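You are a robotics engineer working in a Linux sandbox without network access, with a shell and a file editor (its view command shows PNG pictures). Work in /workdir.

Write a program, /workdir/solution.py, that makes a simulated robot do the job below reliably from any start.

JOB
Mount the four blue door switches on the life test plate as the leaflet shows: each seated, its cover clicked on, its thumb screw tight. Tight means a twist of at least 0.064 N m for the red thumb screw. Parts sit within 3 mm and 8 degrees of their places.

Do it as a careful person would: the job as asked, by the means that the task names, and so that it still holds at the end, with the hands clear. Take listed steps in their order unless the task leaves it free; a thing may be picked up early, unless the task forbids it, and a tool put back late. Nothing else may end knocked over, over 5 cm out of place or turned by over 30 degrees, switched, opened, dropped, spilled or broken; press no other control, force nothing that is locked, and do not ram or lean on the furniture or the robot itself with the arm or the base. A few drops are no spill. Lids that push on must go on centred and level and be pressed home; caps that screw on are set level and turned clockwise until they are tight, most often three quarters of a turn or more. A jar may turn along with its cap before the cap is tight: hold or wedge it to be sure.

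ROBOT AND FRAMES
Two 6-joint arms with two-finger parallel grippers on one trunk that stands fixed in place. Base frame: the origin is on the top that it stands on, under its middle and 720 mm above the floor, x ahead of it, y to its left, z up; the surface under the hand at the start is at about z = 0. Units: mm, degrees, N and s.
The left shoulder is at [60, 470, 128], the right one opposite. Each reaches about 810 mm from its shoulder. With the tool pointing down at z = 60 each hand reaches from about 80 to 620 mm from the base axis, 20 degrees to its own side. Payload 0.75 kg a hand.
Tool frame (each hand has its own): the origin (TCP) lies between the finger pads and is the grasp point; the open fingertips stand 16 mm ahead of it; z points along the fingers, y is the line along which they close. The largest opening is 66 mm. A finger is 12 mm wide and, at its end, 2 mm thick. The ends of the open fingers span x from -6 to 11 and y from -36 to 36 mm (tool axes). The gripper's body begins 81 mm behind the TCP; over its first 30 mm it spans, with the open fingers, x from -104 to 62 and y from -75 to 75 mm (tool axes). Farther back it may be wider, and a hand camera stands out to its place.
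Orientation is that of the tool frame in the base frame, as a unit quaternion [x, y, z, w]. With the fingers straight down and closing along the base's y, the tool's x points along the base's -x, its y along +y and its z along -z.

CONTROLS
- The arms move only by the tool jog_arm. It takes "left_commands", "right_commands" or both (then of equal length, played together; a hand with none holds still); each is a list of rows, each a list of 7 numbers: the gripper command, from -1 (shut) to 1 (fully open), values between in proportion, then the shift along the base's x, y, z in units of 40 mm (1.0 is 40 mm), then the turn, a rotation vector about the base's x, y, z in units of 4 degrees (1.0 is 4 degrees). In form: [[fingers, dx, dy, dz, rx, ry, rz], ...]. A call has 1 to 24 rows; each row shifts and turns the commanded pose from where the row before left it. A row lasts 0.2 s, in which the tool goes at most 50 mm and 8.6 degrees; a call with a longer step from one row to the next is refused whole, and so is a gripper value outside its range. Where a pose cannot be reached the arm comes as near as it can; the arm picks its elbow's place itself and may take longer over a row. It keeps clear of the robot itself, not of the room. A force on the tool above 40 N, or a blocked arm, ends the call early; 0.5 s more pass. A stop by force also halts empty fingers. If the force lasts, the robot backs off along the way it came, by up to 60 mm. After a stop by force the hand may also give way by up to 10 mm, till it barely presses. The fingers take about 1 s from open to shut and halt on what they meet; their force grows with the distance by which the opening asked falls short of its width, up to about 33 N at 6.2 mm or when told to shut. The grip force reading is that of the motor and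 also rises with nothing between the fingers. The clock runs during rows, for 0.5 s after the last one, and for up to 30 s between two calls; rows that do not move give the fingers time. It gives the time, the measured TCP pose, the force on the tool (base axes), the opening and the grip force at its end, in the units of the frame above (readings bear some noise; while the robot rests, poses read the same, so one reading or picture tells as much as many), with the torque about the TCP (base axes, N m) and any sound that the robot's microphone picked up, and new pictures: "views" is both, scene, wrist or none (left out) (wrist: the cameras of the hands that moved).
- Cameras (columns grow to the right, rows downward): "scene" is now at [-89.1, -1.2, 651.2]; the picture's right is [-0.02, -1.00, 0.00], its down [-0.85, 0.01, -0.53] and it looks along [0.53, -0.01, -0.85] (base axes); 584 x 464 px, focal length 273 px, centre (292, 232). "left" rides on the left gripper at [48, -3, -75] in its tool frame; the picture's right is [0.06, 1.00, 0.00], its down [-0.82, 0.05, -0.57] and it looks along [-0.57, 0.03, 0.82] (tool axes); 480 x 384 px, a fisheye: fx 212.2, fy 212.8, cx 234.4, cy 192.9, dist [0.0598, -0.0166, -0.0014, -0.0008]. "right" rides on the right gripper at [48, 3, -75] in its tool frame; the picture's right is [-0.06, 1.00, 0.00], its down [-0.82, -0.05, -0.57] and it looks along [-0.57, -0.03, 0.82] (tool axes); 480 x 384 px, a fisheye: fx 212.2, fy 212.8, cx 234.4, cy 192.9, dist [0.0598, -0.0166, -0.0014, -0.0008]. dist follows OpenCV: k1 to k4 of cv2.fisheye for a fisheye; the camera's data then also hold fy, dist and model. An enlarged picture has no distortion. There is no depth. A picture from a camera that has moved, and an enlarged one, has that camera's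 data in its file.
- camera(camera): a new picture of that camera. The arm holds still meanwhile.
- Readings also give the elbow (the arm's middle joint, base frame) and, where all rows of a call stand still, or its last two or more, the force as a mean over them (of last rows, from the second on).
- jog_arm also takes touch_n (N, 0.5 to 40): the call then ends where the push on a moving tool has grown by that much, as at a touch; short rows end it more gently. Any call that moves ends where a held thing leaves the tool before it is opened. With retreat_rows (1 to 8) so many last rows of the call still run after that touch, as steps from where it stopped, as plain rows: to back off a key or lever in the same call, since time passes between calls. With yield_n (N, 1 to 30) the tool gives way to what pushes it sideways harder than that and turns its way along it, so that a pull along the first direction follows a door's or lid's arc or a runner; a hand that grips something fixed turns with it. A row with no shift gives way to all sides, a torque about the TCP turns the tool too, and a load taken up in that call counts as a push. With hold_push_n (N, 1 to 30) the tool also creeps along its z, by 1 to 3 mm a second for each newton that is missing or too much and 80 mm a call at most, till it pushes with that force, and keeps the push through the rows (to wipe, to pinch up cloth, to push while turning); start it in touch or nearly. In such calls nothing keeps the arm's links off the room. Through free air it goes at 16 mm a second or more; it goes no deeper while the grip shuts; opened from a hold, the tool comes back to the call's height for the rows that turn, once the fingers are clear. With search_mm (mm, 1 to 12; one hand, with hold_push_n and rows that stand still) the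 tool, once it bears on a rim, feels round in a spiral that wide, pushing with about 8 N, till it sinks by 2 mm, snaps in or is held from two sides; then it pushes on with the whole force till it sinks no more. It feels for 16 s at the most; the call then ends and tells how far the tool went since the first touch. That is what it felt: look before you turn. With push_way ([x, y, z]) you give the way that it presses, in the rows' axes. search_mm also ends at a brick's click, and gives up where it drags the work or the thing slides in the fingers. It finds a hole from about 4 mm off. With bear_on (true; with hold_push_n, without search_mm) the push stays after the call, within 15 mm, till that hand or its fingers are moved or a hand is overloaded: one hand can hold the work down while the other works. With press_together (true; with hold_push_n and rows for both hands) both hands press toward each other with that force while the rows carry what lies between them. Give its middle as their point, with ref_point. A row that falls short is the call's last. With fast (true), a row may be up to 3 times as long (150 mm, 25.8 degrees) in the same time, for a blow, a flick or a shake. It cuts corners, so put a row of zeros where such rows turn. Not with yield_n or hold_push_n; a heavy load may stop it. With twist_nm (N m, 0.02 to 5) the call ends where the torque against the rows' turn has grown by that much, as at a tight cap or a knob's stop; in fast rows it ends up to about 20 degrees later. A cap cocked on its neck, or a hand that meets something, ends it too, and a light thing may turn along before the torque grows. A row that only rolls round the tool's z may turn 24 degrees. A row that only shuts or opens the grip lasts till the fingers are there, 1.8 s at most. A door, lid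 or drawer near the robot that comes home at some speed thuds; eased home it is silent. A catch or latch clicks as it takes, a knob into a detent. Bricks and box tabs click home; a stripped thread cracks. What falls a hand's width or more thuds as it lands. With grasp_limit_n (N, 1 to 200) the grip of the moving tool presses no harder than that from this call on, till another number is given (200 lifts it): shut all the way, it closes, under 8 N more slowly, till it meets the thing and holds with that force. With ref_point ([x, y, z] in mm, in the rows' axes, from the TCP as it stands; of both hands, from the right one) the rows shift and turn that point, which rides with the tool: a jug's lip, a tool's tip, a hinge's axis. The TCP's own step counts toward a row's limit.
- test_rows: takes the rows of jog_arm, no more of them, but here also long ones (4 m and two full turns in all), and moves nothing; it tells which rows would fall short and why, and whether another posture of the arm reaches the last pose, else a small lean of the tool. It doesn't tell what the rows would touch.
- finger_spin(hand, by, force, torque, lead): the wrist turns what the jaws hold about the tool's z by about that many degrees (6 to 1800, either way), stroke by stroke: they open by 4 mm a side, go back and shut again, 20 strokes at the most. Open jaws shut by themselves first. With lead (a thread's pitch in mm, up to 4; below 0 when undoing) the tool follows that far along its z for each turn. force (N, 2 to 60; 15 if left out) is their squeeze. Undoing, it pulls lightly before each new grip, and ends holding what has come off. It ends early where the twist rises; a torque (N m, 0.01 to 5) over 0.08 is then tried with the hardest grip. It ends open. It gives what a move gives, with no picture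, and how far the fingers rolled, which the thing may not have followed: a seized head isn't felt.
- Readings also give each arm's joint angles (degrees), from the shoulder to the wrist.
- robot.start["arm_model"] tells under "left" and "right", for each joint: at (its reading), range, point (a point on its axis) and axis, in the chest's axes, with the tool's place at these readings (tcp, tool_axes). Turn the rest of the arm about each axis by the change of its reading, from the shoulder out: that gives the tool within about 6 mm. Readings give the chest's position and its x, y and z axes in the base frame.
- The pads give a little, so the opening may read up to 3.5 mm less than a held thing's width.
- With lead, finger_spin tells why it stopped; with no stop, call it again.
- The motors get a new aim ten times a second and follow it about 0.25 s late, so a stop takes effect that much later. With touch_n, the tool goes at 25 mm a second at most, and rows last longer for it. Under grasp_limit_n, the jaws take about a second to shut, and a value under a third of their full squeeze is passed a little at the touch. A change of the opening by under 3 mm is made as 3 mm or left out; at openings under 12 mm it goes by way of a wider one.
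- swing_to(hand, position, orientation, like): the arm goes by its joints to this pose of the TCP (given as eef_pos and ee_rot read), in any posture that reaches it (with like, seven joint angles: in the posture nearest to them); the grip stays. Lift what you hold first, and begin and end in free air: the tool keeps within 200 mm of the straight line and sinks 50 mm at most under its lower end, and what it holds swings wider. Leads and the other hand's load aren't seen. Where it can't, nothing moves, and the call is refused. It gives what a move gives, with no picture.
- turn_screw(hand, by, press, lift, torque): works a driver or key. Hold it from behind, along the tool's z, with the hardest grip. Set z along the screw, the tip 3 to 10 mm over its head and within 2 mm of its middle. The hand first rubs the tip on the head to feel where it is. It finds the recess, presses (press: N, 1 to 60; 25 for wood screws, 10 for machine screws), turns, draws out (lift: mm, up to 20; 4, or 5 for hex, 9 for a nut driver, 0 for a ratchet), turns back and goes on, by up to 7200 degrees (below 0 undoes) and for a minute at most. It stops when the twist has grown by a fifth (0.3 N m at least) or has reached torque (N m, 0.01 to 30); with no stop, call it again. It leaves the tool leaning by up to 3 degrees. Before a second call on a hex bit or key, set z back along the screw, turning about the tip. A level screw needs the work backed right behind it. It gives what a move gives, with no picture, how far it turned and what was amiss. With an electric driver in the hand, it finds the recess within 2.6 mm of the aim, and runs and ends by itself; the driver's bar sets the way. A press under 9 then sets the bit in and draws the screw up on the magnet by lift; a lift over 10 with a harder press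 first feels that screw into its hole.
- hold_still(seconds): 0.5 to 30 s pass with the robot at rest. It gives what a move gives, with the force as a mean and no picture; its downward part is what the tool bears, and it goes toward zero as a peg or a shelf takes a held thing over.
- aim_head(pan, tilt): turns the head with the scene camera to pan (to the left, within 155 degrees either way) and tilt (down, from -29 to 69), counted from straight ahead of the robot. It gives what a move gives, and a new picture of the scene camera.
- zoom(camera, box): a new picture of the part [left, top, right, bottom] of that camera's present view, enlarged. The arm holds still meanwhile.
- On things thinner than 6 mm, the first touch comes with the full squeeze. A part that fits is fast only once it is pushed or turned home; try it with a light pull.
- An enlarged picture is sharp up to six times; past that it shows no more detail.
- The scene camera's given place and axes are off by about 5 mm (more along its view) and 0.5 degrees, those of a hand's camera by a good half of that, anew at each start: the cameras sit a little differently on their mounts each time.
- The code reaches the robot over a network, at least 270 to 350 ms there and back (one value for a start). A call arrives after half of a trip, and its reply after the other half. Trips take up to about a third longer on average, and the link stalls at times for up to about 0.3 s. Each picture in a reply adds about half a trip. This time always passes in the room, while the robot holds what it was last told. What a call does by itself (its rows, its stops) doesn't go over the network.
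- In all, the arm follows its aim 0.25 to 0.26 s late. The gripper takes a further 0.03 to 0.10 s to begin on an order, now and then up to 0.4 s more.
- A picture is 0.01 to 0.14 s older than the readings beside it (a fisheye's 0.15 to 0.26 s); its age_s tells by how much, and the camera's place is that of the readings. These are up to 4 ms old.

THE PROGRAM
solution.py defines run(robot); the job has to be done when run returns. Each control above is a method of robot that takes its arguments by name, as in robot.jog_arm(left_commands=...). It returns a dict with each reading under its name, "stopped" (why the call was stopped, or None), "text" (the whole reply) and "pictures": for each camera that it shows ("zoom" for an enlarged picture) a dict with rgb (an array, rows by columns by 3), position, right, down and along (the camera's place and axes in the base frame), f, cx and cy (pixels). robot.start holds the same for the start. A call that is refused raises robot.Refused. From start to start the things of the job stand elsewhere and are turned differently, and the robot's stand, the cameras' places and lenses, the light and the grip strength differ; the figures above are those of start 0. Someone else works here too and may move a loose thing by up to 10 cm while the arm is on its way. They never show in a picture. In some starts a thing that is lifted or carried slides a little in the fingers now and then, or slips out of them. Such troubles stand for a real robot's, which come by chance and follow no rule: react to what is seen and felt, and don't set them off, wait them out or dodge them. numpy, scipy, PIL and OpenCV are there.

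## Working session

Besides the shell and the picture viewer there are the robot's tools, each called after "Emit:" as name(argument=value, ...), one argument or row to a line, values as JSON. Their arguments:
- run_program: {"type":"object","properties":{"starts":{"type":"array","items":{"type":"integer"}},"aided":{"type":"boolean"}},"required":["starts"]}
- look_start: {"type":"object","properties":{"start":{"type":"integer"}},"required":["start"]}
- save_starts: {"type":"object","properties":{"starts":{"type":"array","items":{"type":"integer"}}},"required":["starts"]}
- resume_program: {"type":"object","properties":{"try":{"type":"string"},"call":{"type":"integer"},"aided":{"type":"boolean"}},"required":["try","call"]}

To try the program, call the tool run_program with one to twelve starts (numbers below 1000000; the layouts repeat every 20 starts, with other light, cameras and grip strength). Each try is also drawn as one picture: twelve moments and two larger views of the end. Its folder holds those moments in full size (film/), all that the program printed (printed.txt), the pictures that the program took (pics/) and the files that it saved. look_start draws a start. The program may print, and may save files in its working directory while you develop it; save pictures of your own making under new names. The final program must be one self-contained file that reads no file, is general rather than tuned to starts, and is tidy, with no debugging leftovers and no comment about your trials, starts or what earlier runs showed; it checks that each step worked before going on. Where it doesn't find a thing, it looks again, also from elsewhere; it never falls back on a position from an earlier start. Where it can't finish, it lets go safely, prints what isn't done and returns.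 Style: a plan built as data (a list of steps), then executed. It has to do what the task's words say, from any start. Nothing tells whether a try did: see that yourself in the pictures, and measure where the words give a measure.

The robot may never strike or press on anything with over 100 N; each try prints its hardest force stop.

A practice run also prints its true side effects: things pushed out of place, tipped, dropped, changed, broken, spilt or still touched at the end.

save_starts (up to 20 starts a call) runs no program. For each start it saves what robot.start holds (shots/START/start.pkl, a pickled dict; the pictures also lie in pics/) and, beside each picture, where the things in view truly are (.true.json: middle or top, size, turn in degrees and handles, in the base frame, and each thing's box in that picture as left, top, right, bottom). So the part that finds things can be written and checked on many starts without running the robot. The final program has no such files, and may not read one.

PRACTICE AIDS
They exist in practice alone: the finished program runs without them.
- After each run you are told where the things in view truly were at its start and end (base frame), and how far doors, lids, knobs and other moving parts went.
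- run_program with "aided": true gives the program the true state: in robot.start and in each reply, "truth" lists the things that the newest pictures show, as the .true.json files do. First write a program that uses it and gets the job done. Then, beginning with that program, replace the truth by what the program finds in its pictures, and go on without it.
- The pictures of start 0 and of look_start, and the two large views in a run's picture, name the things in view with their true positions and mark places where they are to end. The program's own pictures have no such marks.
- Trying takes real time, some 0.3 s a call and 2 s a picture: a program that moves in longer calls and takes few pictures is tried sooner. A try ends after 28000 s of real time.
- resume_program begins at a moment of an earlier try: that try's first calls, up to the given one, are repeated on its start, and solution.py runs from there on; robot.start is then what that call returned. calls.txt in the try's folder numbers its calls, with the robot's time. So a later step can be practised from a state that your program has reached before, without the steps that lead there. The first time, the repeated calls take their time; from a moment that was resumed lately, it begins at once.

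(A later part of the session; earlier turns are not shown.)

```bash
cd /workdir; cat src/c_models.py
```

```text
# ---------------------------------------------------------------- the things of the job
# A switch, a cover and a station have their origin under the plunger and x toward the screw hole.
# A screw has its origin at the tip and z toward the head. Fixtures have theirs on the bench.

HOLE = 27.5     # from the plunger to the screw hole
STATIONS = {"RR": -78, "RL": -26, "FR": 26, "FL": 78}   # along the plate's y
X, Y, Z = np.eye(3)


@dataclass
class Pinch:
    """Two opposite faces by which a part can be held."""
    centre: tuple
    axis: np.ndarray
    width: float
    depth: float    # how far the fingertips should reach past the centre


@dataclass(eq=False)
class Kind:
    """One of the three kinds of parts."""
    name: str
    body: Body
    colour: int
    leans: dict         # turns from upright in which it may rest, and how unlikely and unhandy each is
    pinches: list       # it is mounted by the first
    home: np.ndarray    # its pose at a station
    most_tilt: float    # of the hand that mounts it
    blind: tuple        # the side from which a camera sees little of it, and what it costs to hold it so
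    sure: float         # the quality of a fit from close by that needs no second thought,
    plausible: float    # and the least that is believed
    spins: tuple = (0,)     # turns about its z that leave it the same

    def resting(self, lean, step=15):
        """Its poses on the bench with its middle over the origin, at every step of a full turn."""
        frame = pose(rot(lean)) @ shift(*-self.body.middle)
        return np.array([shift(z=-self.lowest(frame)) @ turn(z=yaw) @ frame for yaw in range(0, 360, step)])

    @cached_property
    def tumbled(self):
        """Poses with its middle at the origin, turned every which way."""
        turns = Rotation.random(1200 if len(self.spins) == 1 else 300, random_state=0).as_matrix()
        return np.array([pose(rotation) for rotation in turns]) @ shift(*-self.body.middle)

    def lowest(self, frame):
        return apply(frame, self.body.corners)[:, 2].min()

    def alike(self, frame):
        """All the poses that look the same as this one."""
        if len(self.spins) > 1:
            frame = frame @ turn(z=np.degrees(np.arctan2(frame[2, 1], frame[2, 0])))
        return np.array([frame @ turn(z=spin) for spin in self.spins])


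@dataclass(eq=False)
class Part:
    kind: Kind
    frame: np.ndarray
    laid: tuple = ()    # the poses in which it has been laid down

    @property
    def middle(self):
        return apply(self.frame, self.kind.body.middle)

    def overlaps(self, other, eye):
        """Whether it shows to an eye largely in the same place as another part."""
        rays = unit(apply(self.frame, self.kind.body.points[::4]) - eye)
        return np.isfinite(other.kind.body.cast(apply(inv(other.frame), eye), rays @ other.frame[:3, :3])[0]).mean() > 0.3


def make_switch():
    tab = np.vstack([[[-8.25, -8.5], [-8.25, 8.5]], arc(27.3, 0, 8.5, -90, 180, 11)])
    return Body([(box(-6.8, 5.35, -6.65, 6.65, 0, 23.8), BLUE),
                 (box(5.35, 8.7, -6.65, 6.65, 8.2, 23.8), BLUE),
                 (box(8.7, 16.4, -6.65, 6.65, 5.8, 23.8), BLUE),
                 (prism(tab, 23.8, 26), MIRROR),
                 (box(-7.25, 13.4, -7.15, 7.15, 26, 27), BLUE),
                 (lathe(0, 0, (2.7, 27), (2.7, 38.1), count=16), DARK)],
                [at_height(arc(HOLE, 0, 3.45, count=14), 26)])


def make_cover():
    rear = np.vstack([arc(-6.4, 6.5, 4.5, 90, 90, 6), arc(-6.4, -6.5, 4.5, 180, 90, 6), [[14, -11], [14, 11]]])
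    front = np.vstack([[[14, -11], [14, 11]], arc(27.25, 0, 11, -90, 180, 13)])
    return Body([(prism(rear, 0, 5.45), GREY),
                 (prism(front, 0, 7.1), GREY),
                 (lathe(0, 0, (9.3, 5.45), (10.7, 9.4), (5.2, 14.7)), GREY),
                 (lathe(0, 0, (5, 14.7), (5, 18.5), count=20), GREY)],
                [at_height(arc(27.4, 0, 5, count=18), 7.1)])


def make_screw():
    return Body([(lathe(0, 0, (1.8, 0), (1.8, 10.5), count=12), STEEL),
                 (lathe(0, 0, (7, 10.5), (7, 12.2)), STEEL),
                 (lathe(0, 0, (4.5, 12.2), (4.5, 24.6), count=16), STEEL),
                 (lathe(0, 0, (9.1, 24.6), (9.95, 25.4), (9.95, 35.8), (9.1, 36.6), count=32), RED)])


def make_plate():
    solids, rings = [(box(-33.6, 53, -111.2, 111.2, 0, 11.7), STEEL)], []
    solids += [(lathe(x, y, (4.1, 11.7), (4.1, 15.9), count=12), DARK) for x in (-25.1, 44.8) for y in (-103, 103)]
    for y in STATIONS.values():
        loops = [at_height([[x0, y - w], [x1, y - w], [x1, y + w], [x0, y + w]], z) for x0, x1, w, z in (
            (-11.7, 20.75, 11.9, 11.7), (-11.7, 20.75, 11.9, 27.8), (-8.8, 18.6, 8.65, 27.8),
            (-7.3, 17.1, 7.15, 26.3), (-7.3, 17.1, 7.15, 11.7))]
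        solids += [(np.vstack([loop[[k, (k + 1) % 4]] for loop in loops]), GREEN) for k in range(4)]
        solids += [(box(5.9, 17.1, y - 7.15, y + 7.15, 11.7, 19.7), GREEN),
                   (lathe(HOLE, y, (5.15, 11.7), (5.15, 38.2), count=16), MIRROR)]
        rings.append(at_height(arc(HOLE, y, 3.25, count=12), 38.2))
    return Body(solids, rings, spacing=2)


def make_fingers(opening):
    """The ends of both fingers, in the tool frame."""
    wedge = np.vstack([box(-1.7, 8.4, 0, 1.6, 16, 16), box(-16.2, 15.7, 3.95, 20.5, -24, -24)])[::2] + [0, opening / 2, 0]
    return Body([(wedge * [1, side, 1], DARK) for side in (1, -1)])


SWITCH = Kind("switch", make_switch(), BLUE,
              leans={(0, 29, 0): 0, (0, 0, 0): 0.01, (85, 0, 0): 0.05, (-85, 0, 0): 0.05, (0, 159, 0): 0.15},
              pinches=[Pinch((6, 0, 24.9), Y, 17, 7.7), Pinch((13.8, 0, 24.9), X, 44.1, 5)],
              home=shift(0.2, 0, 14.3), most_tilt=21, blind=((0.47, 0, 0.88), 8), sure=0.68, plausible=0.35)
COVER = Kind("cover", make_cover(), GREY,
             leans={(0, 0, 0): 0, (90, 0, 0): 0.04, (-90, 0, 0): 0.04, (0, 161, 0): 0.08},
             pinches=[Pinch((9, 0, 5), Y, 22, 3.8), Pinch((13.7, 0, 4.5), X, 49.2, 3.3)],
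             home=shift(0.2, 0, 37.8), most_tilt=11, blind=(Z, 0), sure=0.7, plausible=0.45)
SCREW = Kind("screw", make_screw(), RED,
             leans={(0, -90, 0): 0, (0, 180, 0): 0.05},
             pinches=[Pinch((0, 0, 30.6), Y, 20, 5), Pinch((0, 0, 18.3), Z, 36.6, 5)],
             home=shift(HOLE + 0.3, 0, 37.5), most_tilt=61, blind=(Z, 50), sure=0.6, plausible=0.33, spins=tuple(range(0, 360, 15)))
KINDS = (SWITCH, COVER, SCREW)

PLATE = make_plate()
HOLDER = Body([(box(-16, 16, -80, 80, 0, 16), DARK)], spacing=3)
CARRIER = Body([(box(-25, 25, -88, 88, 0, 16), DARK)], spacing=3)
LEAFLET = Body([(np.vstack([box(0, 153, -210, 210, 0, 0), box(153, 153, -210, 210, 265, 265)]), STEEL)], spacing=10)
POLE = Body([(lathe(0, 0, (53, 0), (53, 8)), DARK), (box(-32, 30, -37, 37, 0, 70), DARK),
             (np.vstack([lathe(0, 0, (20, 60)), lathe(-70, 0, (20, 360))]), DARK)], spacing=10)
FLOOR = Body([(box(-500, 1000, -1000, 1000, -100, 0), ANY)], spacing=500)
ARM_BASE = Body([(lathe(0, 0, (110, 0), (110, 20)), DARK), (lathe(0, 0, (75, 0), (75, 150)), DARK)], spacing=10)
```

```bash
cd /workdir; cat src/d_vision.py
```

```text
# ---------------------------------------------------------------- pictures and pose fitting

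def ramp(values, low, high):
    return np.clip((values - low) / (high - low), 0, 1)


def camera_pose(data):
    axes = np.array([data["right"], data["down"], data["along"]], float).T
    return pose(Rotation.from_matrix(axes).as_matrix(), data["position"])


class Picture:
    """An undistorted picture; frame is the camera's pose in the space in which things are located."""

    def __init__(self, rgb, f, centre, frame, bright=None):
        self.rgb, self.f, self.centre, self.frame = np.asarray(rgb, np.uint8), f, centre, frame
        self.size = np.array(self.rgb.shape[1::-1])
        self.bright = bright or max(np.percentile(self.rgb[::4, ::4].max(2), 80), 60)
        self._blurred = {}

    @classmethod
    def of(cls, data, frame=None):
        return cls(data["rgb"], data["f"], np.array([data["cx"], data["cy"]]) - 0.5, camera_pose(data) if frame is None else frame)

    def around(self, points, margin):
        """The part of the picture that shows these points, with a margin in mm."""
        pixels, margin = self.project(points), margin * self.scale(np.mean(points, 0))
        low = np.clip(pixels.min(0) - margin, 0, self.size - 24).astype(int)
        high = np.clip(pixels.max(0) + margin, low + 24, self.size).astype(int)
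        return Picture(self.rgb[low[1]:high[1], low[0]:high[0]], self.f, self.centre - low, self.frame, self.bright)

    def within(self, frame):
        """The same picture, for locating things in that frame."""
        return Picture(self.rgb, self.f, self.centre, inv(frame) @ self.frame, self.bright)

    def halved(self):
        rgb = cv2.resize(self.rgb, None, fx=0.5, fy=0.5, interpolation=cv2.INTER_AREA)
        return Picture(rgb, self.f / 2, (self.centre - 0.5) / 2, self.frame, self.bright)

    @cached_property
    def stuff(self):
        """How much each pixel looks like each kind of stuff."""
        smooth = self.blurred(0.8)
        red, green, blue = np.moveaxis(np.log(smooth + 6), 2, 0)
        stuff = np.ones((8, *red.shape), np.float32)
        stuff[BLUE] = ramp(blue - green, 0.33, 0.5) * ramp(blue - red, 0.4, 0.6)
        stuff[RED] = ramp(red - green, 0.45, 0.8)
        stuff[GREEN] = ramp(green - np.maximum(red, blue), 0.08, 0.24)
        plain = 1 - stuff[BLUE:DARK].max(0)
        stuff[DARK] = plain * ramp(smooth.max(2) / self.bright, 0.65, 0.4)
        stuff[GREY] = plain * ramp(blue - red, 0.45, 0.25)
        stuff[[STEEL, MIRROR]] = 0.3 + 0.7 * plain
        return stuff

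    @cached_property
    def shade(self):
        """How bright each pixel is, compared with the bare bench around it."""
        brightness, plain = self.blurred(1.0).mean(2), self.stuff[GREY] > 0.5
        usual = np.median(brightness[plain]) if plain.any() else self.bright
        bench = cv2.medianBlur(np.where(plain & (brightness > 0.6 * usual), brightness, usual).astype(np.uint8), 61)
        return brightness / np.maximum(bench, 1)

    def covered(self, things):
        """The pixels in which these things, (body, pose) each, should show."""
        mask = np.zeros(self.rgb.shape[:2], np.uint8)
        for body, frame in things:
            for corners in body.solids:
                if apply(inv(self.frame) @ frame, corners)[:, 2].min() > 10:
                    cv2.fillConvexPoly(mask, cv2.convexHull(self.project(apply(frame, corners)).round().astype(np.int32)), 1)
        return cv2.dilate(mask, np.ones((5, 5))) > 0

    def blurred(self, sigma):
        sigma = round(2 ** (round(2 * np.log2(sigma)) / 2), 2)
        if sigma not in self._blurred:
            self._blurred[sigma] = cv2.GaussianBlur(self.rgb.astype(np.float32), (0, 0), sigma)
        return self._blurred[sigma]

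    def project(self, points):
        local = apply(inv(self.frame), points)
        return local[..., :2] / np.maximum(local[..., 2:], 1) * self.f + self.centre

    def holds(self, pixels, margin=3):
        return ((pixels >= margin) & (pixels < self.size - margin)).all(-1)

    def rays(self, pixels):
        return unit(np.insert((np.asarray(pixels) - self.centre) / self.f, 2, 1, axis=-1)) @ self.frame[:3, :3].T

    def on_level(self, pixel, z):
        """The point at height z that shows at a pixel."""
        ray = self.rays(pixel)
        return self.frame[:3, 3] + ray * (z - self.frame[2, 3]) / ray[2]

    def scale(self, point):
        """Pixels per mm at a point."""
        return self.f / max(apply(inv(self.frame), point)[2], 1)


def lookup(image, pixels):
    pixels = pixels.astype(np.float32)
    return cv2.remap(image, pixels[..., 0], pixels[..., 1], cv2.INTER_LINEAR, borderMode=cv2.BORDER_REPLICATE)


class Trace:
    """The edges of a body that a picture should show, and where it does show them."""

    def __init__(self, picture, body, frame, screens=()):
        eye = apply(inv(frame), picture.frame[:3, 3])
        index, across, stuff = body.outline(eye, [(other, inv(frame) @ place) for other, place in screens])
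        keep = picture.holds(picture.project(apply(frame, body.points[index])))
        self.picture, self.body = picture, body
        self.index, self.across, self.stuff = index[keep], across[keep], stuff[:, keep]
        self.points = body.points[self.index]
        plain = (self.stuff[0] == self.stuff[1]) & (self.stuff[0] != ANY)
        self.weight = body.length[self.index] * np.where(plain, 0.5, 1.0)
        self.scale = picture.scale(apply(frame, body.middle))
        self.lay(frame)

    def lay(self, frame):
        def project(points):
            return self.picture.project(apply(frame, points))
        self.pixels = project(self.points)
        self.tangent = unit(project(self.points + 0.1 * self.body.tangents[self.index]) - self.pixels)
        self.normal = self.tangent[:, ::-1] * [-1, 1]
        self.normal *= np.sign(((project(self.points + 0.1 * self.across) - self.pixels) * self.normal).sum(1))[:, None]

    def match(self, frame, spread):
        """Seek each edge along its normal; spread (pixels) is how far off it is likely to be."""
        self.lay(frame)
        step = max(0.7, spread / 4)
        offsets = np.arange(-13, 14) * step
        line = self.pixels[:, None] + self.normal[:, None] * offsets[:, None]
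        image = self.picture.blurred(max(0.7, 0.6 * step))
        aside = self.tangent[:, None] * max(1.5, step, 0.35 * self.scale)
        colour = sum(lookup(image, line + k * aside) for k in (-1, 0, 1)) / 3
        contrast = np.zeros(line.shape[:2])
        contrast[:, 1:-1] = norm(colour[:, 2:] - colour[:, :-2], axis=2)
        relative = contrast / (norm(colour, axis=2) + 40)
        score = np.maximum(relative - 0.008, 0) / (relative + 0.03)
        reach = int(np.clip(round(2.2 / step), 2, 3))
        for material in np.unique(self.stuff[self.stuff != ANY]):
            likeness = lookup(self.picture.stuff[material], line)
            for side, roll in ((0, reach), (1, -reach)):
                shown = np.roll(likeness, roll, 1)
                own, other = self.stuff[side] == material, self.stuff[1 - side] == material
                score[own] *= 0.1 + 0.9 * shown[own]
                if material in (BLUE, RED, GREEN):
                    score[other & ~own] *= 1 - 0.85 * shown[other & ~own]
        score *= (contrast >= np.roll(contrast, 1, 1)) & (contrast > np.roll(contrast, -1, 1))
        score[:, :reach] = score[:, -reach:] = 0
        odds = (score * np.exp(-0.5 * (offsets / (1.5 * spread)) ** 2)) ** 2
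        best = odds.argmax(1).clip(1, len(offsets) - 2)
        rows = np.arange(len(best))
        before, peak, after = (contrast[rows, best + k] for k in (-1, 0, 1))
        self.offset = offsets[best] + step * np.clip(0.5 * (after - before) / (2 * peak - before - after + 1e-6), -1, 1)
        self.target = self.pixels + self.normal * self.offset[:, None]
        self.strength = score[rows, best]
        self.trust = self.weight * self.strength * (odds[rows, best] / (odds.sum(1) + 1e-9)) ** 2

    def equations(self, frame, pivot):
        """Each edge's miss in pixels, and its change with a shift and a turn about the pivot."""
        camera = self.picture.frame
        world = apply(frame, self.points)
        local = apply(inv(camera), world)
        flat = local[:, :2] / local[:, 2:]
        miss = ((self.target - flat * self.picture.f - self.picture.centre) * self.normal).sum(1)
        slope = np.c_[self.normal, -(self.normal * flat).sum(1)] * (self.picture.f / local[:, 2:]) @ camera[:3, :3].T
        return miss, np.c_[slope, np.radians(np.cross(world - pivot, slope))]

    @property
    def tolerance(self):
        return max(0.8, 0.22 * self.scale)


@dataclass
class Fit:
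    frame: np.ndarray
    quality: float = 0.0    # share of the expected edges that were found in place; less where few are in view


def fit(picture, body, guess, spread=3.0, sigma=(10, 10, 10, 10, 10, 10), screens=()):
    """Refine a body's pose on a picture's edges.

    spread is how far off the guess may look (mm); sigma weighs the pull toward the guess (mm and degrees).
    """
    frame, stiffness = guess, np.diag(1 / np.square(sigma))
    trace = Trace(picture, body, frame, screens)
    spreads = np.geomspace(max(spread * trace.scale, 2.0), 1.5 * trace.tolerance, 4 + int(min(spread, 4)))
    for k, pixels in enumerate(spreads):
        if k in (2, len(spreads) - 1):
            trace = Trace(picture, body, frame, screens)
        if len(trace.index) < 10:
            return Fit(guess)
        trace.match(frame, pixels)
        for width in (1.5 * pixels, pixels, 0.7 * pixels):
            pivot = apply(frame, body.middle)
            miss, slope = trace.equations(frame, pivot)
            weight = trace.trust / (1 + (miss / width) ** 2) ** 2 / (3 * width ** 2)
            drift = np.r_[apply(guess, body.middle) - pivot, rotvec(guess[:3, :3] @ frame[:3, :3].T)]
            step = np.linalg.solve(slope.T @ (slope * weight[:, None]) + stiffness, slope.T @ (miss * weight) + stiffness @ drift)
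            frame = shift(*step[:3]) @ turned_about(frame, rot(step[3:]), pivot)
    miss = trace.equations(frame, pivot)[0]
    found = ramp(trace.strength, 0.1, 0.45) * np.exp(-0.5 * (miss / trace.tolerance) ** 2)
    return Fit(frame, found @ trace.weight / max(trace.weight.sum(), 150))


def search(picture, body, frames, radius, screens=(), keep=4):
    """Slide each of the poses across the picture by up to radius (mm); the best, as (score, pixel shift, pose)."""
    scale = picture.scale(apply(frames[0], body.middle))
    shrink = min(1.0, 1.3 / scale)
    image = cv2.resize(picture.blurred(max(0.7, 0.4 / shrink)), None, fx=shrink, fy=shrink, interpolation=cv2.INTER_AREA)
    level = norm(image, axis=2) + 40
    dx, dy = (cv2.Sobel(image, cv2.CV_32F, *order) / 4 / level[..., None] for order in ((1, 0), (0, 1)))
    whole = np.sqrt((dx ** 2 + dy ** 2).sum(2)) + 1e-6
    layers = []
    for heading in np.arange(8) * np.pi / 8:
        along = norm(dx * np.cos(heading) + dy * np.sin(heading), axis=2)
        layers.append(cv2.dilate(((along / whole) ** 4 * ramp(whole, 0.015, 0.09)).astype(np.float32), np.ones((3, 3))))
    layers += [cv2.resize(layer, image.shape[1::-1], interpolation=cv2.INTER_AREA) for layer in picture.stuff]
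    reach = int(radius * scale * shrink) + 1
    layers = np.pad(np.array(layers), ((0, 0), (reach, reach), (reach, reach)), constant_values=0.2)
    windows = np.lib.stride_tricks.sliding_window_view(layers, (2 * reach + 1, 2 * reach + 1), axis=(1, 2))

    def votes(layer, pixels, weight):
        u, v = np.clip(np.rint((pixels + 0.5) * shrink - 0.5).astype(int), 0, np.array(image.shape[1::-1]) - 1).T
        return np.tensordot(weight.astype(np.float32), windows[layer, v, u], 1)

    found = []
    for frame in frames:
        trace = Trace(picture, body, frame, screens)
        if len(trace.index) < 10:
            continue
        heading = np.rint(np.arctan2(trace.normal[:, 1], trace.normal[:, 0]) * 8 / np.pi).astype(int) % 8
        score = votes(heading, trace.pixels, trace.weight)
        for side, sign in ((0, -1), (1, 1)):
            border = (trace.stuff[side] != trace.stuff[1 - side]) & np.isin(trace.stuff[side], (BLUE, RED, GREEN))
            inward = sign * trace.normal[border] * max(scale, 1.5)
            for way in (1, -1) if border.any() else ():
                score += way * votes(8 + trace.stuff[side][border], trace.pixels[border] + way * inward, trace.weight[border])
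        score /= trace.weight.sum() ** 0.75
        v, u = np.unravel_index(score.argmax(), score.shape)
        found.append((score[v, u], (np.array([u, v]) - reach) / shrink, frame))
    return sorted(found, key=lambda item: -item[0])[:keep]


def slid_level(picture, body, frame, pixels):
    """The pose moved at its own height so that it shows shifted by so many pixels."""
    middle = apply(frame, body.middle)
    return shift(*(picture.on_level(picture.project(middle) + pixels, middle[2]) - middle)) @ frame
```

```bash
cd /workdir; cat src/e_arm.py
```

```text
# ---------------------------------------------------------------- the arms

UPPER_ARM, FOREARM, HAND, ELBOW_BEND = 305.94, 300.0, 199.7, 11.31
SAG = np.array([0, 0.215, 0.17, 0.95, 0.62, 0])             # how far a joint sags, degrees for each N m of weight
FRICTION = np.array([0.29, 0.145, 0.25, 0.12, 0.12, 0.27])  # how far it trails its aim, degrees
LOAD_FRICTION = np.array([0, 0.093, 0.093, 0.2, 0.2, 0])    # and how much farther for each N m
ERROR_SPREAD = np.array([1.5, 0.8, 0.8, 3, 2, 2.5, 6, 6, 6, 0.7, 0.7, 0.7, 0.5, 0.5, 0.5, 0.3, 0.3, 0.3])
STOPS = np.array([76.7, *[np.inf] * 5])     # farther in, the arm would meet the trunk
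BENCH_MIDDLE = np.array([280.0, 50, 0])
DOWN = turn(y=180)


class Trouble(Exception):
    """A step did not work out; the scene has to be looked at anew."""


class Tight(Trouble):
    """A turn of the wrist met more twist than it was allowed to."""


class Linkage:
    """Kinematics of one arm."""

    def __init__(self, side):
        self.sign = 1 if side == "right" else -1
        self.shoulder = np.array([60.0, -470 * self.sign, 128])

    def links(self, joints):
        """The frames at the shoulder, the elbow, the wrist and the tool."""
        a, b, c, d, e, f = joints
        shoulder = shift(*self.shoulder) @ turn(z=self.sign * a)
        elbow = shoulder @ turn(y=b + ELBOW_BEND) @ shift(z=UPPER_ARM) @ turn(y=c - ELBOW_BEND)
        wrist = elbow @ shift(z=FOREARM) @ turn(z=self.sign * d) @ turn(y=e)
        return shoulder, elbow, wrist, wrist @ turn(z=self.sign * f) @ shift(z=HAND)

    def tool(self, joints):
        return self.links(joints)[3]

    def solve(self, tools):
        """Joint angles for a tool pose, or for an array of them."""
        x, y, z = np.moveaxis(tools[..., :3, 3] - HAND * tools[..., :3, 2] - self.shoulder, -1, 0)
        heading, out = np.arctan2(y, x), np.hypot(x, y)
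        bend = np.arccos(np.clip((out ** 2 + z ** 2 - UPPER_ARM ** 2 - FOREARM ** 2) / (2 * UPPER_ARM * FOREARM), -1, 1))
        lean = np.arctan2(out, z) - np.arctan2(FOREARM * np.sin(bend), UPPER_ARM + FOREARM * np.cos(bend))
        cos_h, sin_h, cos_p, sin_p = np.cos(heading), np.sin(heading), np.cos(lean + bend), np.sin(lean + bend)
        forearm = np.stack([cos_h * cos_p, sin_h * cos_p, -sin_p, -sin_h, cos_h, 0 * x, cos_h * sin_p, sin_h * sin_p, cos_p], -1)
        rest = forearm.reshape(*np.shape(x), 3, 3) @ tools[..., :3, :3]
        angles = [self.sign * heading, lean, bend, self.sign * np.arctan2(rest[..., 1, 2], rest[..., 0, 2]),
                  np.arccos(np.clip(rest[..., 2, 2], -1, 1)), self.sign * np.arctan2(rest[..., 2, 1], -rest[..., 2, 0])]
        return np.degrees(np.stack(angles, -1)) + [0, -ELBOW_BEND, ELBOW_BEND, 0, 0, 0]

    def jacobian(self, joints, point):
        """Shift of a point that rides with the tool (mm) and turn of the tool (degrees), per degree of each joint."""
        shoulder, elbow, wrist, _ = self.links(joints)
        hinges = ((shoulder, 2, self.sign), (shoulder, 1, 1), (elbow, 1, 1), (elbow, 2, self.sign), (wrist, 1, 1), (wrist, 2, self.sign))
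        axes = np.array([sign * frame[:3, axis] for frame, axis, sign in hinges])
        levers = np.array([point - frame[:3, 3] for frame, _, _ in hinges])
        return np.c_[np.radians(np.cross(axes, levers)), axes].T

    def lag(self, joints):
        """How far the motors must aim ahead of the joints against the arm's weight, and against friction."""
        shoulder, elbow, wrist, tool = (frame[:3, 3] for frame in self.links(joints))
        torque = np.zeros(6)
        for weight, point, count in ((5.9, (shoulder + elbow) / 2, 2), (6.9, (elbow + wrist) / 2, 4), (6.4, 0.58 * wrist + 0.42 * tool, 6)):
            torque[:count] -= weight * np.degrees(self.jacobian(joints, point)[2, :count]) / 1000
        return -SAG * torque, FRICTION + LOAD_FRICTION * np.abs(torque)


class Arm:
    """One arm, moved by its joints. Poses are true ones: the readings corrected by what the hand camera has shown."""

    def __init__(self, robot, side):
        self.robot, self.side, self.linkage = robot, side, Linkage(side)
        self.lens, self.snaps, self.grip, self.holding = robot.start["pictures"][side], 0, 1.0, False
        self.take(robot.start)
        self.aim = self.read
        self.stated_mount = inv(self.linkage.tool(self.read)) @ camera_pose(self.lens)
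        self.measured_mount = self.stated_mount
        self.sightings = []
        self.adopt(np.zeros(18))

    def take(self, reply):
        self.reply = reply
        rotation = Rotation.from_quat(reply[self.side + "_ee_rot"]).as_matrix()
        self.read = self.linkage.solve(pose(rotation, reply[self.side + "_eef_pos"]))
        self.opening = reply[self.side + "_opening"]
        self.snaps += any(line.startswith("heard") and "snap" in line for line in reply.get("text", "").splitlines())
        held, self.holding = self.holding, self.grip < -0.9 and self.opening > 5
        if held and self.grip < -0.9 and not self.holding:
            raise Trouble(f"the part slipped out of the {self.side} hand")

    def adopt(self, errors):
        """Take these as the errors of the joints' readings, of the arm's stand and of its camera's mount."""
        self.errors, self.offsets = errors, errors[:6]
        self.base = shift(*BENCH_MIDDLE) @ twist(errors[6:12]) @ shift(*-BENCH_MIDDLE)
        self.mount = twist(errors[12:]) @ self.measured_mount

    def calibrate(self, seen, known):
        """Refit the errors with one more sighting of a fixture whose pose is known."""
        self.sightings.append((self.read, inv(self.pose @ self.mount) @ seen @ inv(known)))

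        def misses(errors):
            self.adopt(errors)
            rows = [errors / ERROR_SPREAD]
            for read, view in self.sightings:
                tool = self.tool(read)
                error, spot = tool @ self.mount @ view, apply(tool, (0, 0, 50))
                rows.append(np.r_[(apply(error, spot) - spot) / 0.4, rotvec(error) / 0.2])
            return np.concatenate(rows)

        self.adopt(least_squares(misses, self.errors, method="lm", x_scale=ERROR_SPREAD, xtol=1e-4, ftol=1e-4).x)

    def tool(self, read):
        return self.base @ self.linkage.tool(read + self.offsets)

    def solve(self, tools):
        """The readings at which the tool has these poses."""
        return self.linkage.solve(inv(self.base) @ tools) - self.offsets

    @property
    def pose(self):
        return self.tool(self.read)

    @property
    def fingers(self):
        return make_fingers(self.opening), self.pose

    def between(self, start, end, mm=36.0, degrees=7.5):
        """Joint angles at even steps from start to end, each short enough for a row."""
        count = 1
        while True:
            steps = [start + (end - start) * k / count for k in range(count + 1)]
            tools = [self.linkage.tool(step) for step in steps]
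            excess = max(np.max(np.array(gap(a, b)) / (mm, degrees)) for a, b in zip(tools, tools[1:]))
            if excess <= 1 and np.abs(end - start).max() < 1.5 * degrees * count:
                return steps[1:]
            count = max(count + 1, int(count * excess))

    def rows(self, aims):
        tools = [self.linkage.tool(aim) for aim in [self.aim, *aims]]
        shifts = np.diff(np.round([tool[:3, 3] for tool in tools], 1), axis=0)    # the robot rounds shifts to 0.1 mm
        return [[self.grip, *(step / 40).tolist(), *(rotvec(b[:3, :3] @ a[:3, :3].T) / 4).tolist()]
                for step, a, b in zip(shifts, tools, tools[1:])]

    def play(self, aims, **options):
        """Send the motors through these aims, a row each."""
        for first in range(0, len(aims), 24):
            batch = aims[first:first + 24]
            self.take(self.robot.jog_arm(**{self.side + "_commands": self.rows(batch)}, **options))
            self.aim = batch[-1]
            if self.reply["stopped"] or "out of reach" in self.reply["text"]:
                reason = self.reply["stopped"] or "out of reach"
                self.anchor()
                raise (Tight if "torque" in reason else Trouble)(f"the {self.side} arm was held up ({reason})")

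    def anchor(self, aim=None):
        """Give the motors their aim outright, as rows add up small errors; without one they stop pushing."""
        self.aim = self.aim_for(self.read, 0) if aim is None else aim
        tool = self.linkage.tool(self.aim)
        self.take(self.robot.swing_to(hand=self.side, position=tool[:3, 3].round(1).tolist(),
                                      orientation=Rotation.from_matrix(tool[:3, :3]).as_quat().tolist(),
                                      like=list(self.reply[self.side + "_joint angles"])))

    def aim_for(self, wanted, way):
        """Where the motors must aim for the joints to come to rest at wanted, turning that way (-1 to 1)."""
        sag, friction = self.linkage.lag(wanted)
        return np.minimum(wanted + sag + way * friction, STOPS)

    def travel(self, postures):
        """Go through postures in free air, with a short halt at each."""
        aims, start = [self.aim], self.read
        for wanted in postures:
            aims += self.between(aims[-1], self.aim_for(wanted, np.clip((wanted - start) / 0.2, -1, 1)))
            aims.append(aims[-1])
            start = wanted
        self.play(aims[1:-1])
        self.anchor(self.aim)

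    def glide(self, goal, mm=5.0):
        """Go to a near pose in a straight line, taking up the joints' friction at once."""
        distance, angle = gap(self.pose, goal)
        count = int(max(distance / mm, angle / (0.6 * mm))) + 1
        path = self.solve(np.array([blend(self.pose, goal, k / count) for k in range(count + 1)]))
        way = np.clip((path[-1] - path[0]) / 0.2, -1, 1)
        aims = [self.aim_for(wanted, way * (1 if k else 0.8)) for k, wanted in enumerate(path)]
        self.play(self.between(self.aim, aims[0]) + aims[1:])

    def settle(self, goal, point, within=0.8, height=1.5, tries=6):
        """Glide to a pose till a point of the tool frame lies that near to its place, sideways and in height."""
        for _ in range(tries):
            self.glide(goal)
            miss = apply(self.pose, point) - apply(goal, point)
            if norm(miss[:2]) < within and abs(miss[2]) < height:
                break

    def set_opening(self, opening):
        self.grip = float(np.clip(opening / 33 - 1, -1, 1))
        self.play([self.aim])

    def push_down(self, force, rows, **options):
        """Press straight down with a force while so many rows stand still."""
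        commands = {self.side + "_commands": [[self.grip, 0, 0, 0, 0, 0, 0]] * rows}
        self.take(self.robot.jog_arm(**commands, hold_push_n=force, push_way=[0, 0, -1], **options))
        self.anchor()

    @property
    def rolled(self):
        """How far the wrist is turned clockwise, as the hand sees it."""
        return self.linkage.sign * self.read[5]

    def roll(self, angle, step, **options):
        """Turn the wrist to this angle, by so many degrees a row."""
        change = self.linkage.sign * angle - self.aim[5]
        self.play([self.aim + np.eye(6)[5] * part for part in np.linspace(0, change, int(abs(change) / step) + 2)[1:]], **options)

    def look(self, points, least=30):
        """An enlarged picture of the hand camera that takes in these points."""
        local = apply(inv(self.pose @ self.mount), points)
        local[:, 2] = np.maximum(local[:, 2], 0.4 * norm(local, axis=1))
        matrix = np.array([[self.lens["f"], 0, self.lens["cx"]], [0, self.lens["fy"], self.lens["cy"]], [0, 0, 1]])
        pixels = cv2.fisheye.distortPoints((local[:, :2] / local[:, 2:])[None], matrix, np.array(self.lens["dist"], float))[0]
        half = np.clip(np.ptp(pixels, axis=0).max() / 2, least, 130)
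        middle = np.clip((pixels.min(0) + pixels.max(0)) / 2, half + 20, np.array(self.lens["rgb"].shape[1::-1]) - half - 20)
        data = self.robot.zoom(camera=self.side, box=np.r_[middle - half, middle + half].round().astype(int).tolist())["pictures"]["zoom"]
        self.read = self.linkage.solve(camera_pose(data) @ inv(self.stated_mount))
        return Picture.of(data, self.pose @ self.mount)

    def measure_mount(self):
        """Find where the camera truly sits by the fingertips in its picture."""
        fingers, frame = self.fingers
        picture = self.look(apply(frame, box(-5, 15, -48, 48, -15, 25)))
        _, pixels, _ = search(picture, fingers, [frame], 10)[0]
        middle = apply(frame, fingers.middle)
        guess = shift(*picture.frame[:3, :2] @ pixels / picture.scale(middle)) @ frame
        found = fit(picture, fingers, guess, sigma=(5, 5, 5, 0.15, 0.15, 0.15))
        if found.quality > 0.4:
            self.measured_mount = inv(found.frame) @ picture.frame
            self.adopt(self.errors)
        return found.quality
```

```bash
cd /workdir; cat src/f_survey.py
```

```text
# ---------------------------------------------------------------- finding things on the bench

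BENCH = box(-10, 560, -340, 480, 0, 40)     # where the things of the job may lie
LOOKOUTS = at_height(np.array(list(itertools.product((130, 350), (-230, -10, 210, 400)))), 0)    # where a hand looks for them
LEVEL = (30, 30, 0.05, 0.05, 0.05, 20)      # how freely a thing that stands on the bench is fitted
LYING = (30, 30, 2, 8, 8, 20)               # one that may lean on something
FALLEN = (30, 30, 10, 20, 20, 20)           # and one that may lie on top of something


def sharp_picture(robot, whole, focal=1200.0):
    """One sharp picture of the bench, put together from enlarged ones that are exposed alike."""
    corners = np.clip(whole.project(BENCH), 0, whole.size - 1).round()
    low, high = corners.min(0), corners.max(0)
    factor = focal / whole.f
    tile = (whole.size / factor).astype(int)
    counts = np.ceil((high - low) / (tile - 2)).astype(int)
    centre = (whole.centre - low) * factor
    canvas = np.zeros((*((high - low - 2) * factor).astype(int)[::-1], 3), np.uint8)
    for corner in itertools.product(*(np.linspace(a, b - size, n) for a, b, size, n in zip(low, high, tile, counts))):
        left, top = np.clip(np.round(corner), 0, whole.size - tile).astype(int).tolist()
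        right, bottom = left + int(tile[0]), top + int(tile[1])
        part = Picture.of(robot.zoom(camera="scene", box=[left, top, right, bottom])["pictures"]["zoom"])
        small = cv2.resize(part.rgb, (right - left, bottom - top), interpolation=cv2.INTER_AREA)
        gain = np.median((whole.rgb[top:bottom, left:right] + 1.0) / (small + 1.0), axis=(0, 1)).astype(np.float32)
        warp = np.c_[np.eye(2) * focal / part.f, centre - part.centre * focal / part.f]
        cv2.warpAffine(np.clip(part.rgb * gain, 0, 255).astype(np.uint8), warp, canvas.shape[1::-1], canvas,
                       borderMode=cv2.BORDER_TRANSPARENT)
    return Picture(canvas, focal, centre, part.frame)


def best(fits):
    return max(fits, key=lambda found: found.quality)


def locate(picture, body, guesses, radius, sigma=LEVEL, keep=3, screens=()):
    """The best fit of a body that lies within radius of one of the guessed poses, at about that pose's height."""
    view = picture.around(np.vstack([apply(guess, body.bounds) for guess in guesses]), radius + 8)
    fits = [fit(view, body, slid_level(view, body, guess, pixels), sigma=sigma, screens=screens)
            for _, pixels, guess in search(view, body, guesses, radius, screens, keep)]
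    return best([Fit(guesses[0]), *fits])


def spots(picture, likeness, z, size, least):
    """Places at height z around which the picture is most like something, the likeliest first."""
    scale = picture.scale(picture.on_level(picture.size / 2, z))
    density = cv2.GaussianBlur(likeness.astype(np.float32), (0, 0), size / 4 * scale)
    places = []
    peaks = np.argwhere((density == cv2.dilate(density, np.ones((9, 9)))) & (density > least))
    for v, u in sorted(peaks, key=lambda peak: -density[tuple(peak)]):
        place = picture.on_level((u, v), z)
        if (BENCH[0, :2] - 60 < place[:2]).all() and (place[:2] < BENCH[-1, :2] + 60).all():
            if all(norm(place - other) > 20 for other in places):
                places.append(place)
    return places


def find_plate(picture):
    """The plate shows as four green sockets in a row."""
    small = picture.halved()
    greens = spots(small, small.stuff[GREEN], 22, 36, 0.25)[:16]
    fits = [Fit(np.eye(4))]
    for a, b in itertools.permutations(greens, 2):
        inner = [min(norm(a + (b - a) * share - other) for other in greens) for share in (1 / 3, 2 / 3)]
        if abs(norm(a - b) - np.ptp(list(STATIONS.values()))) < 16 and max(inner) < 14:
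            guess = shift(*(a + b)[:2] / 2) @ turn(z=np.degrees(np.arctan2(*(a - b)[1::-1])) - 90) @ shift(x=-2)
            fits.append(locate(picture, PLATE, [guess @ turn(z=yaw) for yaw in (-3, 0, 3)], 14, (30, 30, 8, 0.3, 0.3, 20), keep=1))
    return best(fits)


def find_leaflets(picture, plate):
    """The leaflets stand in a row behind the plate."""
    leaflets = []
    fits = [locate(picture, LEAFLET, [plate @ shift(210, y) @ turn(z=yaw) for yaw in range(-12, 13, 3)], 110, (30, 30, 3, 0.5, 1, 20), keep=2)
            for y in range(-640, 300, 160)]
    for found in sorted(fits, key=lambda found: -found.quality):
        if found.quality > 0.35 and all(gap(found.frame, other)[0] > 300 for _, other in leaflets):
            leaflets.append((LEAFLET, found.frame))
    return leaflets


def dark_patches(picture, known):
    """Black oblongs on the bench that are none of the known things, as (pose, width, length)."""
    small = picture.halved()
    dark = (small.shade < 0.55) & (small.stuff[BLUE:DARK].max(0) < 0.5) & ~small.covered(known)
    dark = cv2.morphologyEx(dark.astype(np.uint8), cv2.MORPH_OPEN, np.ones((5, 5)))
    for contour in cv2.findContours(dark, cv2.RETR_EXTERNAL, cv2.CHAIN_APPROX_SIMPLE)[0]:
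        outline = np.array([small.on_level(pixel, 12)[:2] for pixel in contour[:, 0]], np.float32)
        middle, (width, length), yaw = cv2.minAreaRect(outline)
        if width > length:
            width, length, yaw = length, width, yaw + 90
        if width > 18 and length > 70 and small.holds(contour[:, 0]).all():
            yield shift(*middle) @ turn(z=yaw), width, length


def find_blocks(picture, known):
    """The black blocks on the bench: the screw holder, the switch carrier and the trays of other jobs."""
    blocks, patches = [], list(dark_patches(picture, known))
    for body in (HOLDER, CARRIER):
        fits = [locate(picture, body, [guess @ turn(z=yaw) for yaw in (-6, -3, 0, 3, 6)], 16 + abs(2 * body.high[1] - length) / 2, keep=2)
                for guess, _, length in patches if abs(2 * body.high[1] - length) < 70]
        if fits and best(fits).quality > 0.55:
            blocks.append((body, best(fits).frame))
    trays = dark_patches(picture, known + blocks)
    return blocks + [(Body([(box(-width / 2, width / 2, -length / 2, length / 2, 0, 30), DARK)]), frame)
                     for frame, width, length in trays if width > 40]


def likely_places(picture, kind, known):
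    """Where a picture shows something of a part's colour, apart from the known things."""
    small = picture.halved()
    shown = small.stuff[kind.colour] * ~small.covered(known)
    if kind.colour == GREY:
        shown *= (0.42 < small.shade) & (small.shade < 0.9)
    return spots(small, shown, kind.body.middle[2], 22, 0.45 if kind.colour == GREY else 0.2)


def identify(picture, kind, place, screens, rare):
    """The best fit of a part that lies on the bench about at a place, in one of its usual or of its rare ways."""
    fits = [Fit(shift(*place))]
    for lean, rarity in kind.leans.items():
        if (rarity > 0.02) == rare:
            found = locate(picture, kind.body, shift(*place[:2]) @ kind.resting(lean), 20, LYING, 2, screens)
            fits.append(Fit(found.frame, found.quality - rarity))
    return best(fits)


def perch(eye, place, things):
    """Where a part that shows at a place would come to lie on the things, along the line of sight."""
    sight = (place - eye) / (place - eye)[2]
    points = place + np.outer(np.arange(84, 9, -2) - place[2], sight)
    room = np.min([body.distance(apply(inv(frame), points)) for body, frame in [*things, (FLOOR, np.eye(4))]], axis=0)
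    return points[np.argmax(room < np.r_[np.full(len(room) - 1, 6), np.inf])]


def sighted_at(picture, kind, frame, height):
    """The pose moved along the line of sight till the part's lowest point is at that height."""
    middle = apply(frame, kind.body.middle)
    return shift(*picture.on_level(picture.project(middle), middle[2] + height - kind.lowest(frame)) - middle) @ frame


def at_rest(picture, kind, found, screens):
    """The fit with the part resting squarely on the bench or, where the picture speaks against that, at least not in it."""
    frame = kind.alike(found.frame)[0]
    up = max((frame[:3, :3] @ rot(lean)[2] for lean in kind.leans), key=lambda up: up[2])
    square = turned_about(frame, least_turn(up, UP), apply(frame, kind.body.middle))
    rested = fit(picture, kind.body, sighted_at(picture, kind, square, 0), 1.5, (30, 30, 0.8, 0.4, 0.4, 20), screens)
    if rested.quality > found.quality - 0.06:
        return Fit(rested.frame, found.quality)
    return Fit(sighted_at(picture, kind, frame, max(kind.lowest(frame), -0.5)), found.quality)


def recognise(picture, kind, place, things, fingers, expected=()):
    """The best fit of a part in a close picture: as expected, or else resting on the bench, or else fallen onto something."""
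    things = near(things, place, 70)
    screens = [fingers, *things]
    found = locate(picture, kind.body, expected, 14, LYING, 2, screens) if expected else Fit(shift(*place))
    for rare in (False, True):
        if found.quality < kind.sure - 0.08 * rare:
            found = best([found, identify(picture, kind, place, screens, rare)])
    if found.quality < kind.sure - 0.08 and near(things, place, 25):
        fallen = locate(picture, kind.body, shift(*perch(picture.frame[:3, 3], place, things)) @ kind.tumbled, 22, FALLEN, 12, screens)
        fallen = fit(picture, kind.body, fallen.frame, 2, FALLEN, screens)
        found = best([found, Fit(fallen.frame, fallen.quality - 0.06)])
    return at_rest(picture, kind, found, screens)


def find_parts(picture, kind, count, known, expected, vacant):
    """Up to count loose parts of a kind among the known things; the expected poses are tried first."""
    sure, least = (0.62, 0.5) if kind.colour == GREY else (0.6, 0.3)
    places = likely_places(picture, kind, [thing for thing in known if thing[0] is not PLATE])[:count + 12]
    fits = [locate(picture, kind.body, [frame], 5, (30, 30, 0.3, 3, 3, 20), 1, near(known, frame[:3, 3], 60)) for frame in expected]

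    def chosen(threshold):
        parts = []
        for found in sorted(fits, key=lambda found: -found.quality):
            part = Part(kind, found.frame)
            doubted = any(norm(part.middle - place) < 12 for place in vacant)
            if found.quality > (sure if doubted else threshold) and not any(part.overlaps(other, picture.frame[:3, 3]) for other in parts):
                parts.append(part)
        return parts[:count]

    for rare, place in itertools.product((False, True), places):
        parts = chosen(sure)
        if len(parts) < count and all(norm(part.middle - place) > 24 for part in parts):
            fits.append(identify(picture, kind, place, near(known, place, 50), rare))
    return chosen(least)


class Bench:
    """What stands where, as far as the cameras have shown."""

    def __init__(self, robot):
        self.robot, self.plate, self.correction = robot, None, np.eye(4)
        self.fixtures, self.loose, self.mounted = [], [], {}
        self.vacant = []    # places at which a close look has shown no part

    def things(self, without=None):
        parts = [part for part in [*self.mounted.values(), *self.loose] if part is not without]
        return self.fixtures + [(part.kind.body, part.frame) for part in parts]

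    def home(self, kind, station):
        return self.plate @ shift(y=STATIONS[station]) @ kind.home

    def is_on_plate(self, part):
        return (np.abs(apply(inv(self.plate), part.middle) - PLATE.middle) < (PLATE.high - PLATE.low) / 2)[:2].all()

    def missing(self, kind):
        return len(STATIONS) - sum(part.kind is kind for part in [*self.mounted.values(), *self.loose])

    def pictures(self):
        whole = Picture.of(self.robot.camera(camera="scene")["pictures"]["scene"])
        sharp = sharp_picture(self.robot, whole)
        whole.frame = sharp.frame = self.correction @ sharp.frame
        return whole, sharp

    def find_plate(self):
        """Find the plate, and from now on take the scene camera's place from it."""
        found = find_plate(self.pictures()[1])
        if found.quality < 0.45:
            raise Trouble("the plate is not in view")
        self.plate = shift(*found.frame[:2, 3]) @ turn(z=rotvec(found.frame)[2])
        self.correction = shift(z=-found.frame[2, 3]) @ self.correction

    def survey(self):
        """Look where the fixtures and the loose parts are now."""
        whole, sharp = self.pictures()
        self.fixtures = [(PLATE, self.plate), (POLE, shift()), (ARM_BASE, shift(60, 470)), (ARM_BASE, shift(60, -470))]
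        self.fixtures += find_leaflets(whole, self.plate)
        before, self.loose = self.loose, []
        self.fixtures += find_blocks(sharp, self.things())
        for kind in (SWITCH, SCREW, COVER):
            if self.missing(kind):
                expected = [part.frame for part in before if part.kind is kind]
                self.loose += find_parts(sharp, kind, self.missing(kind), self.things(), expected, self.vacant)
```

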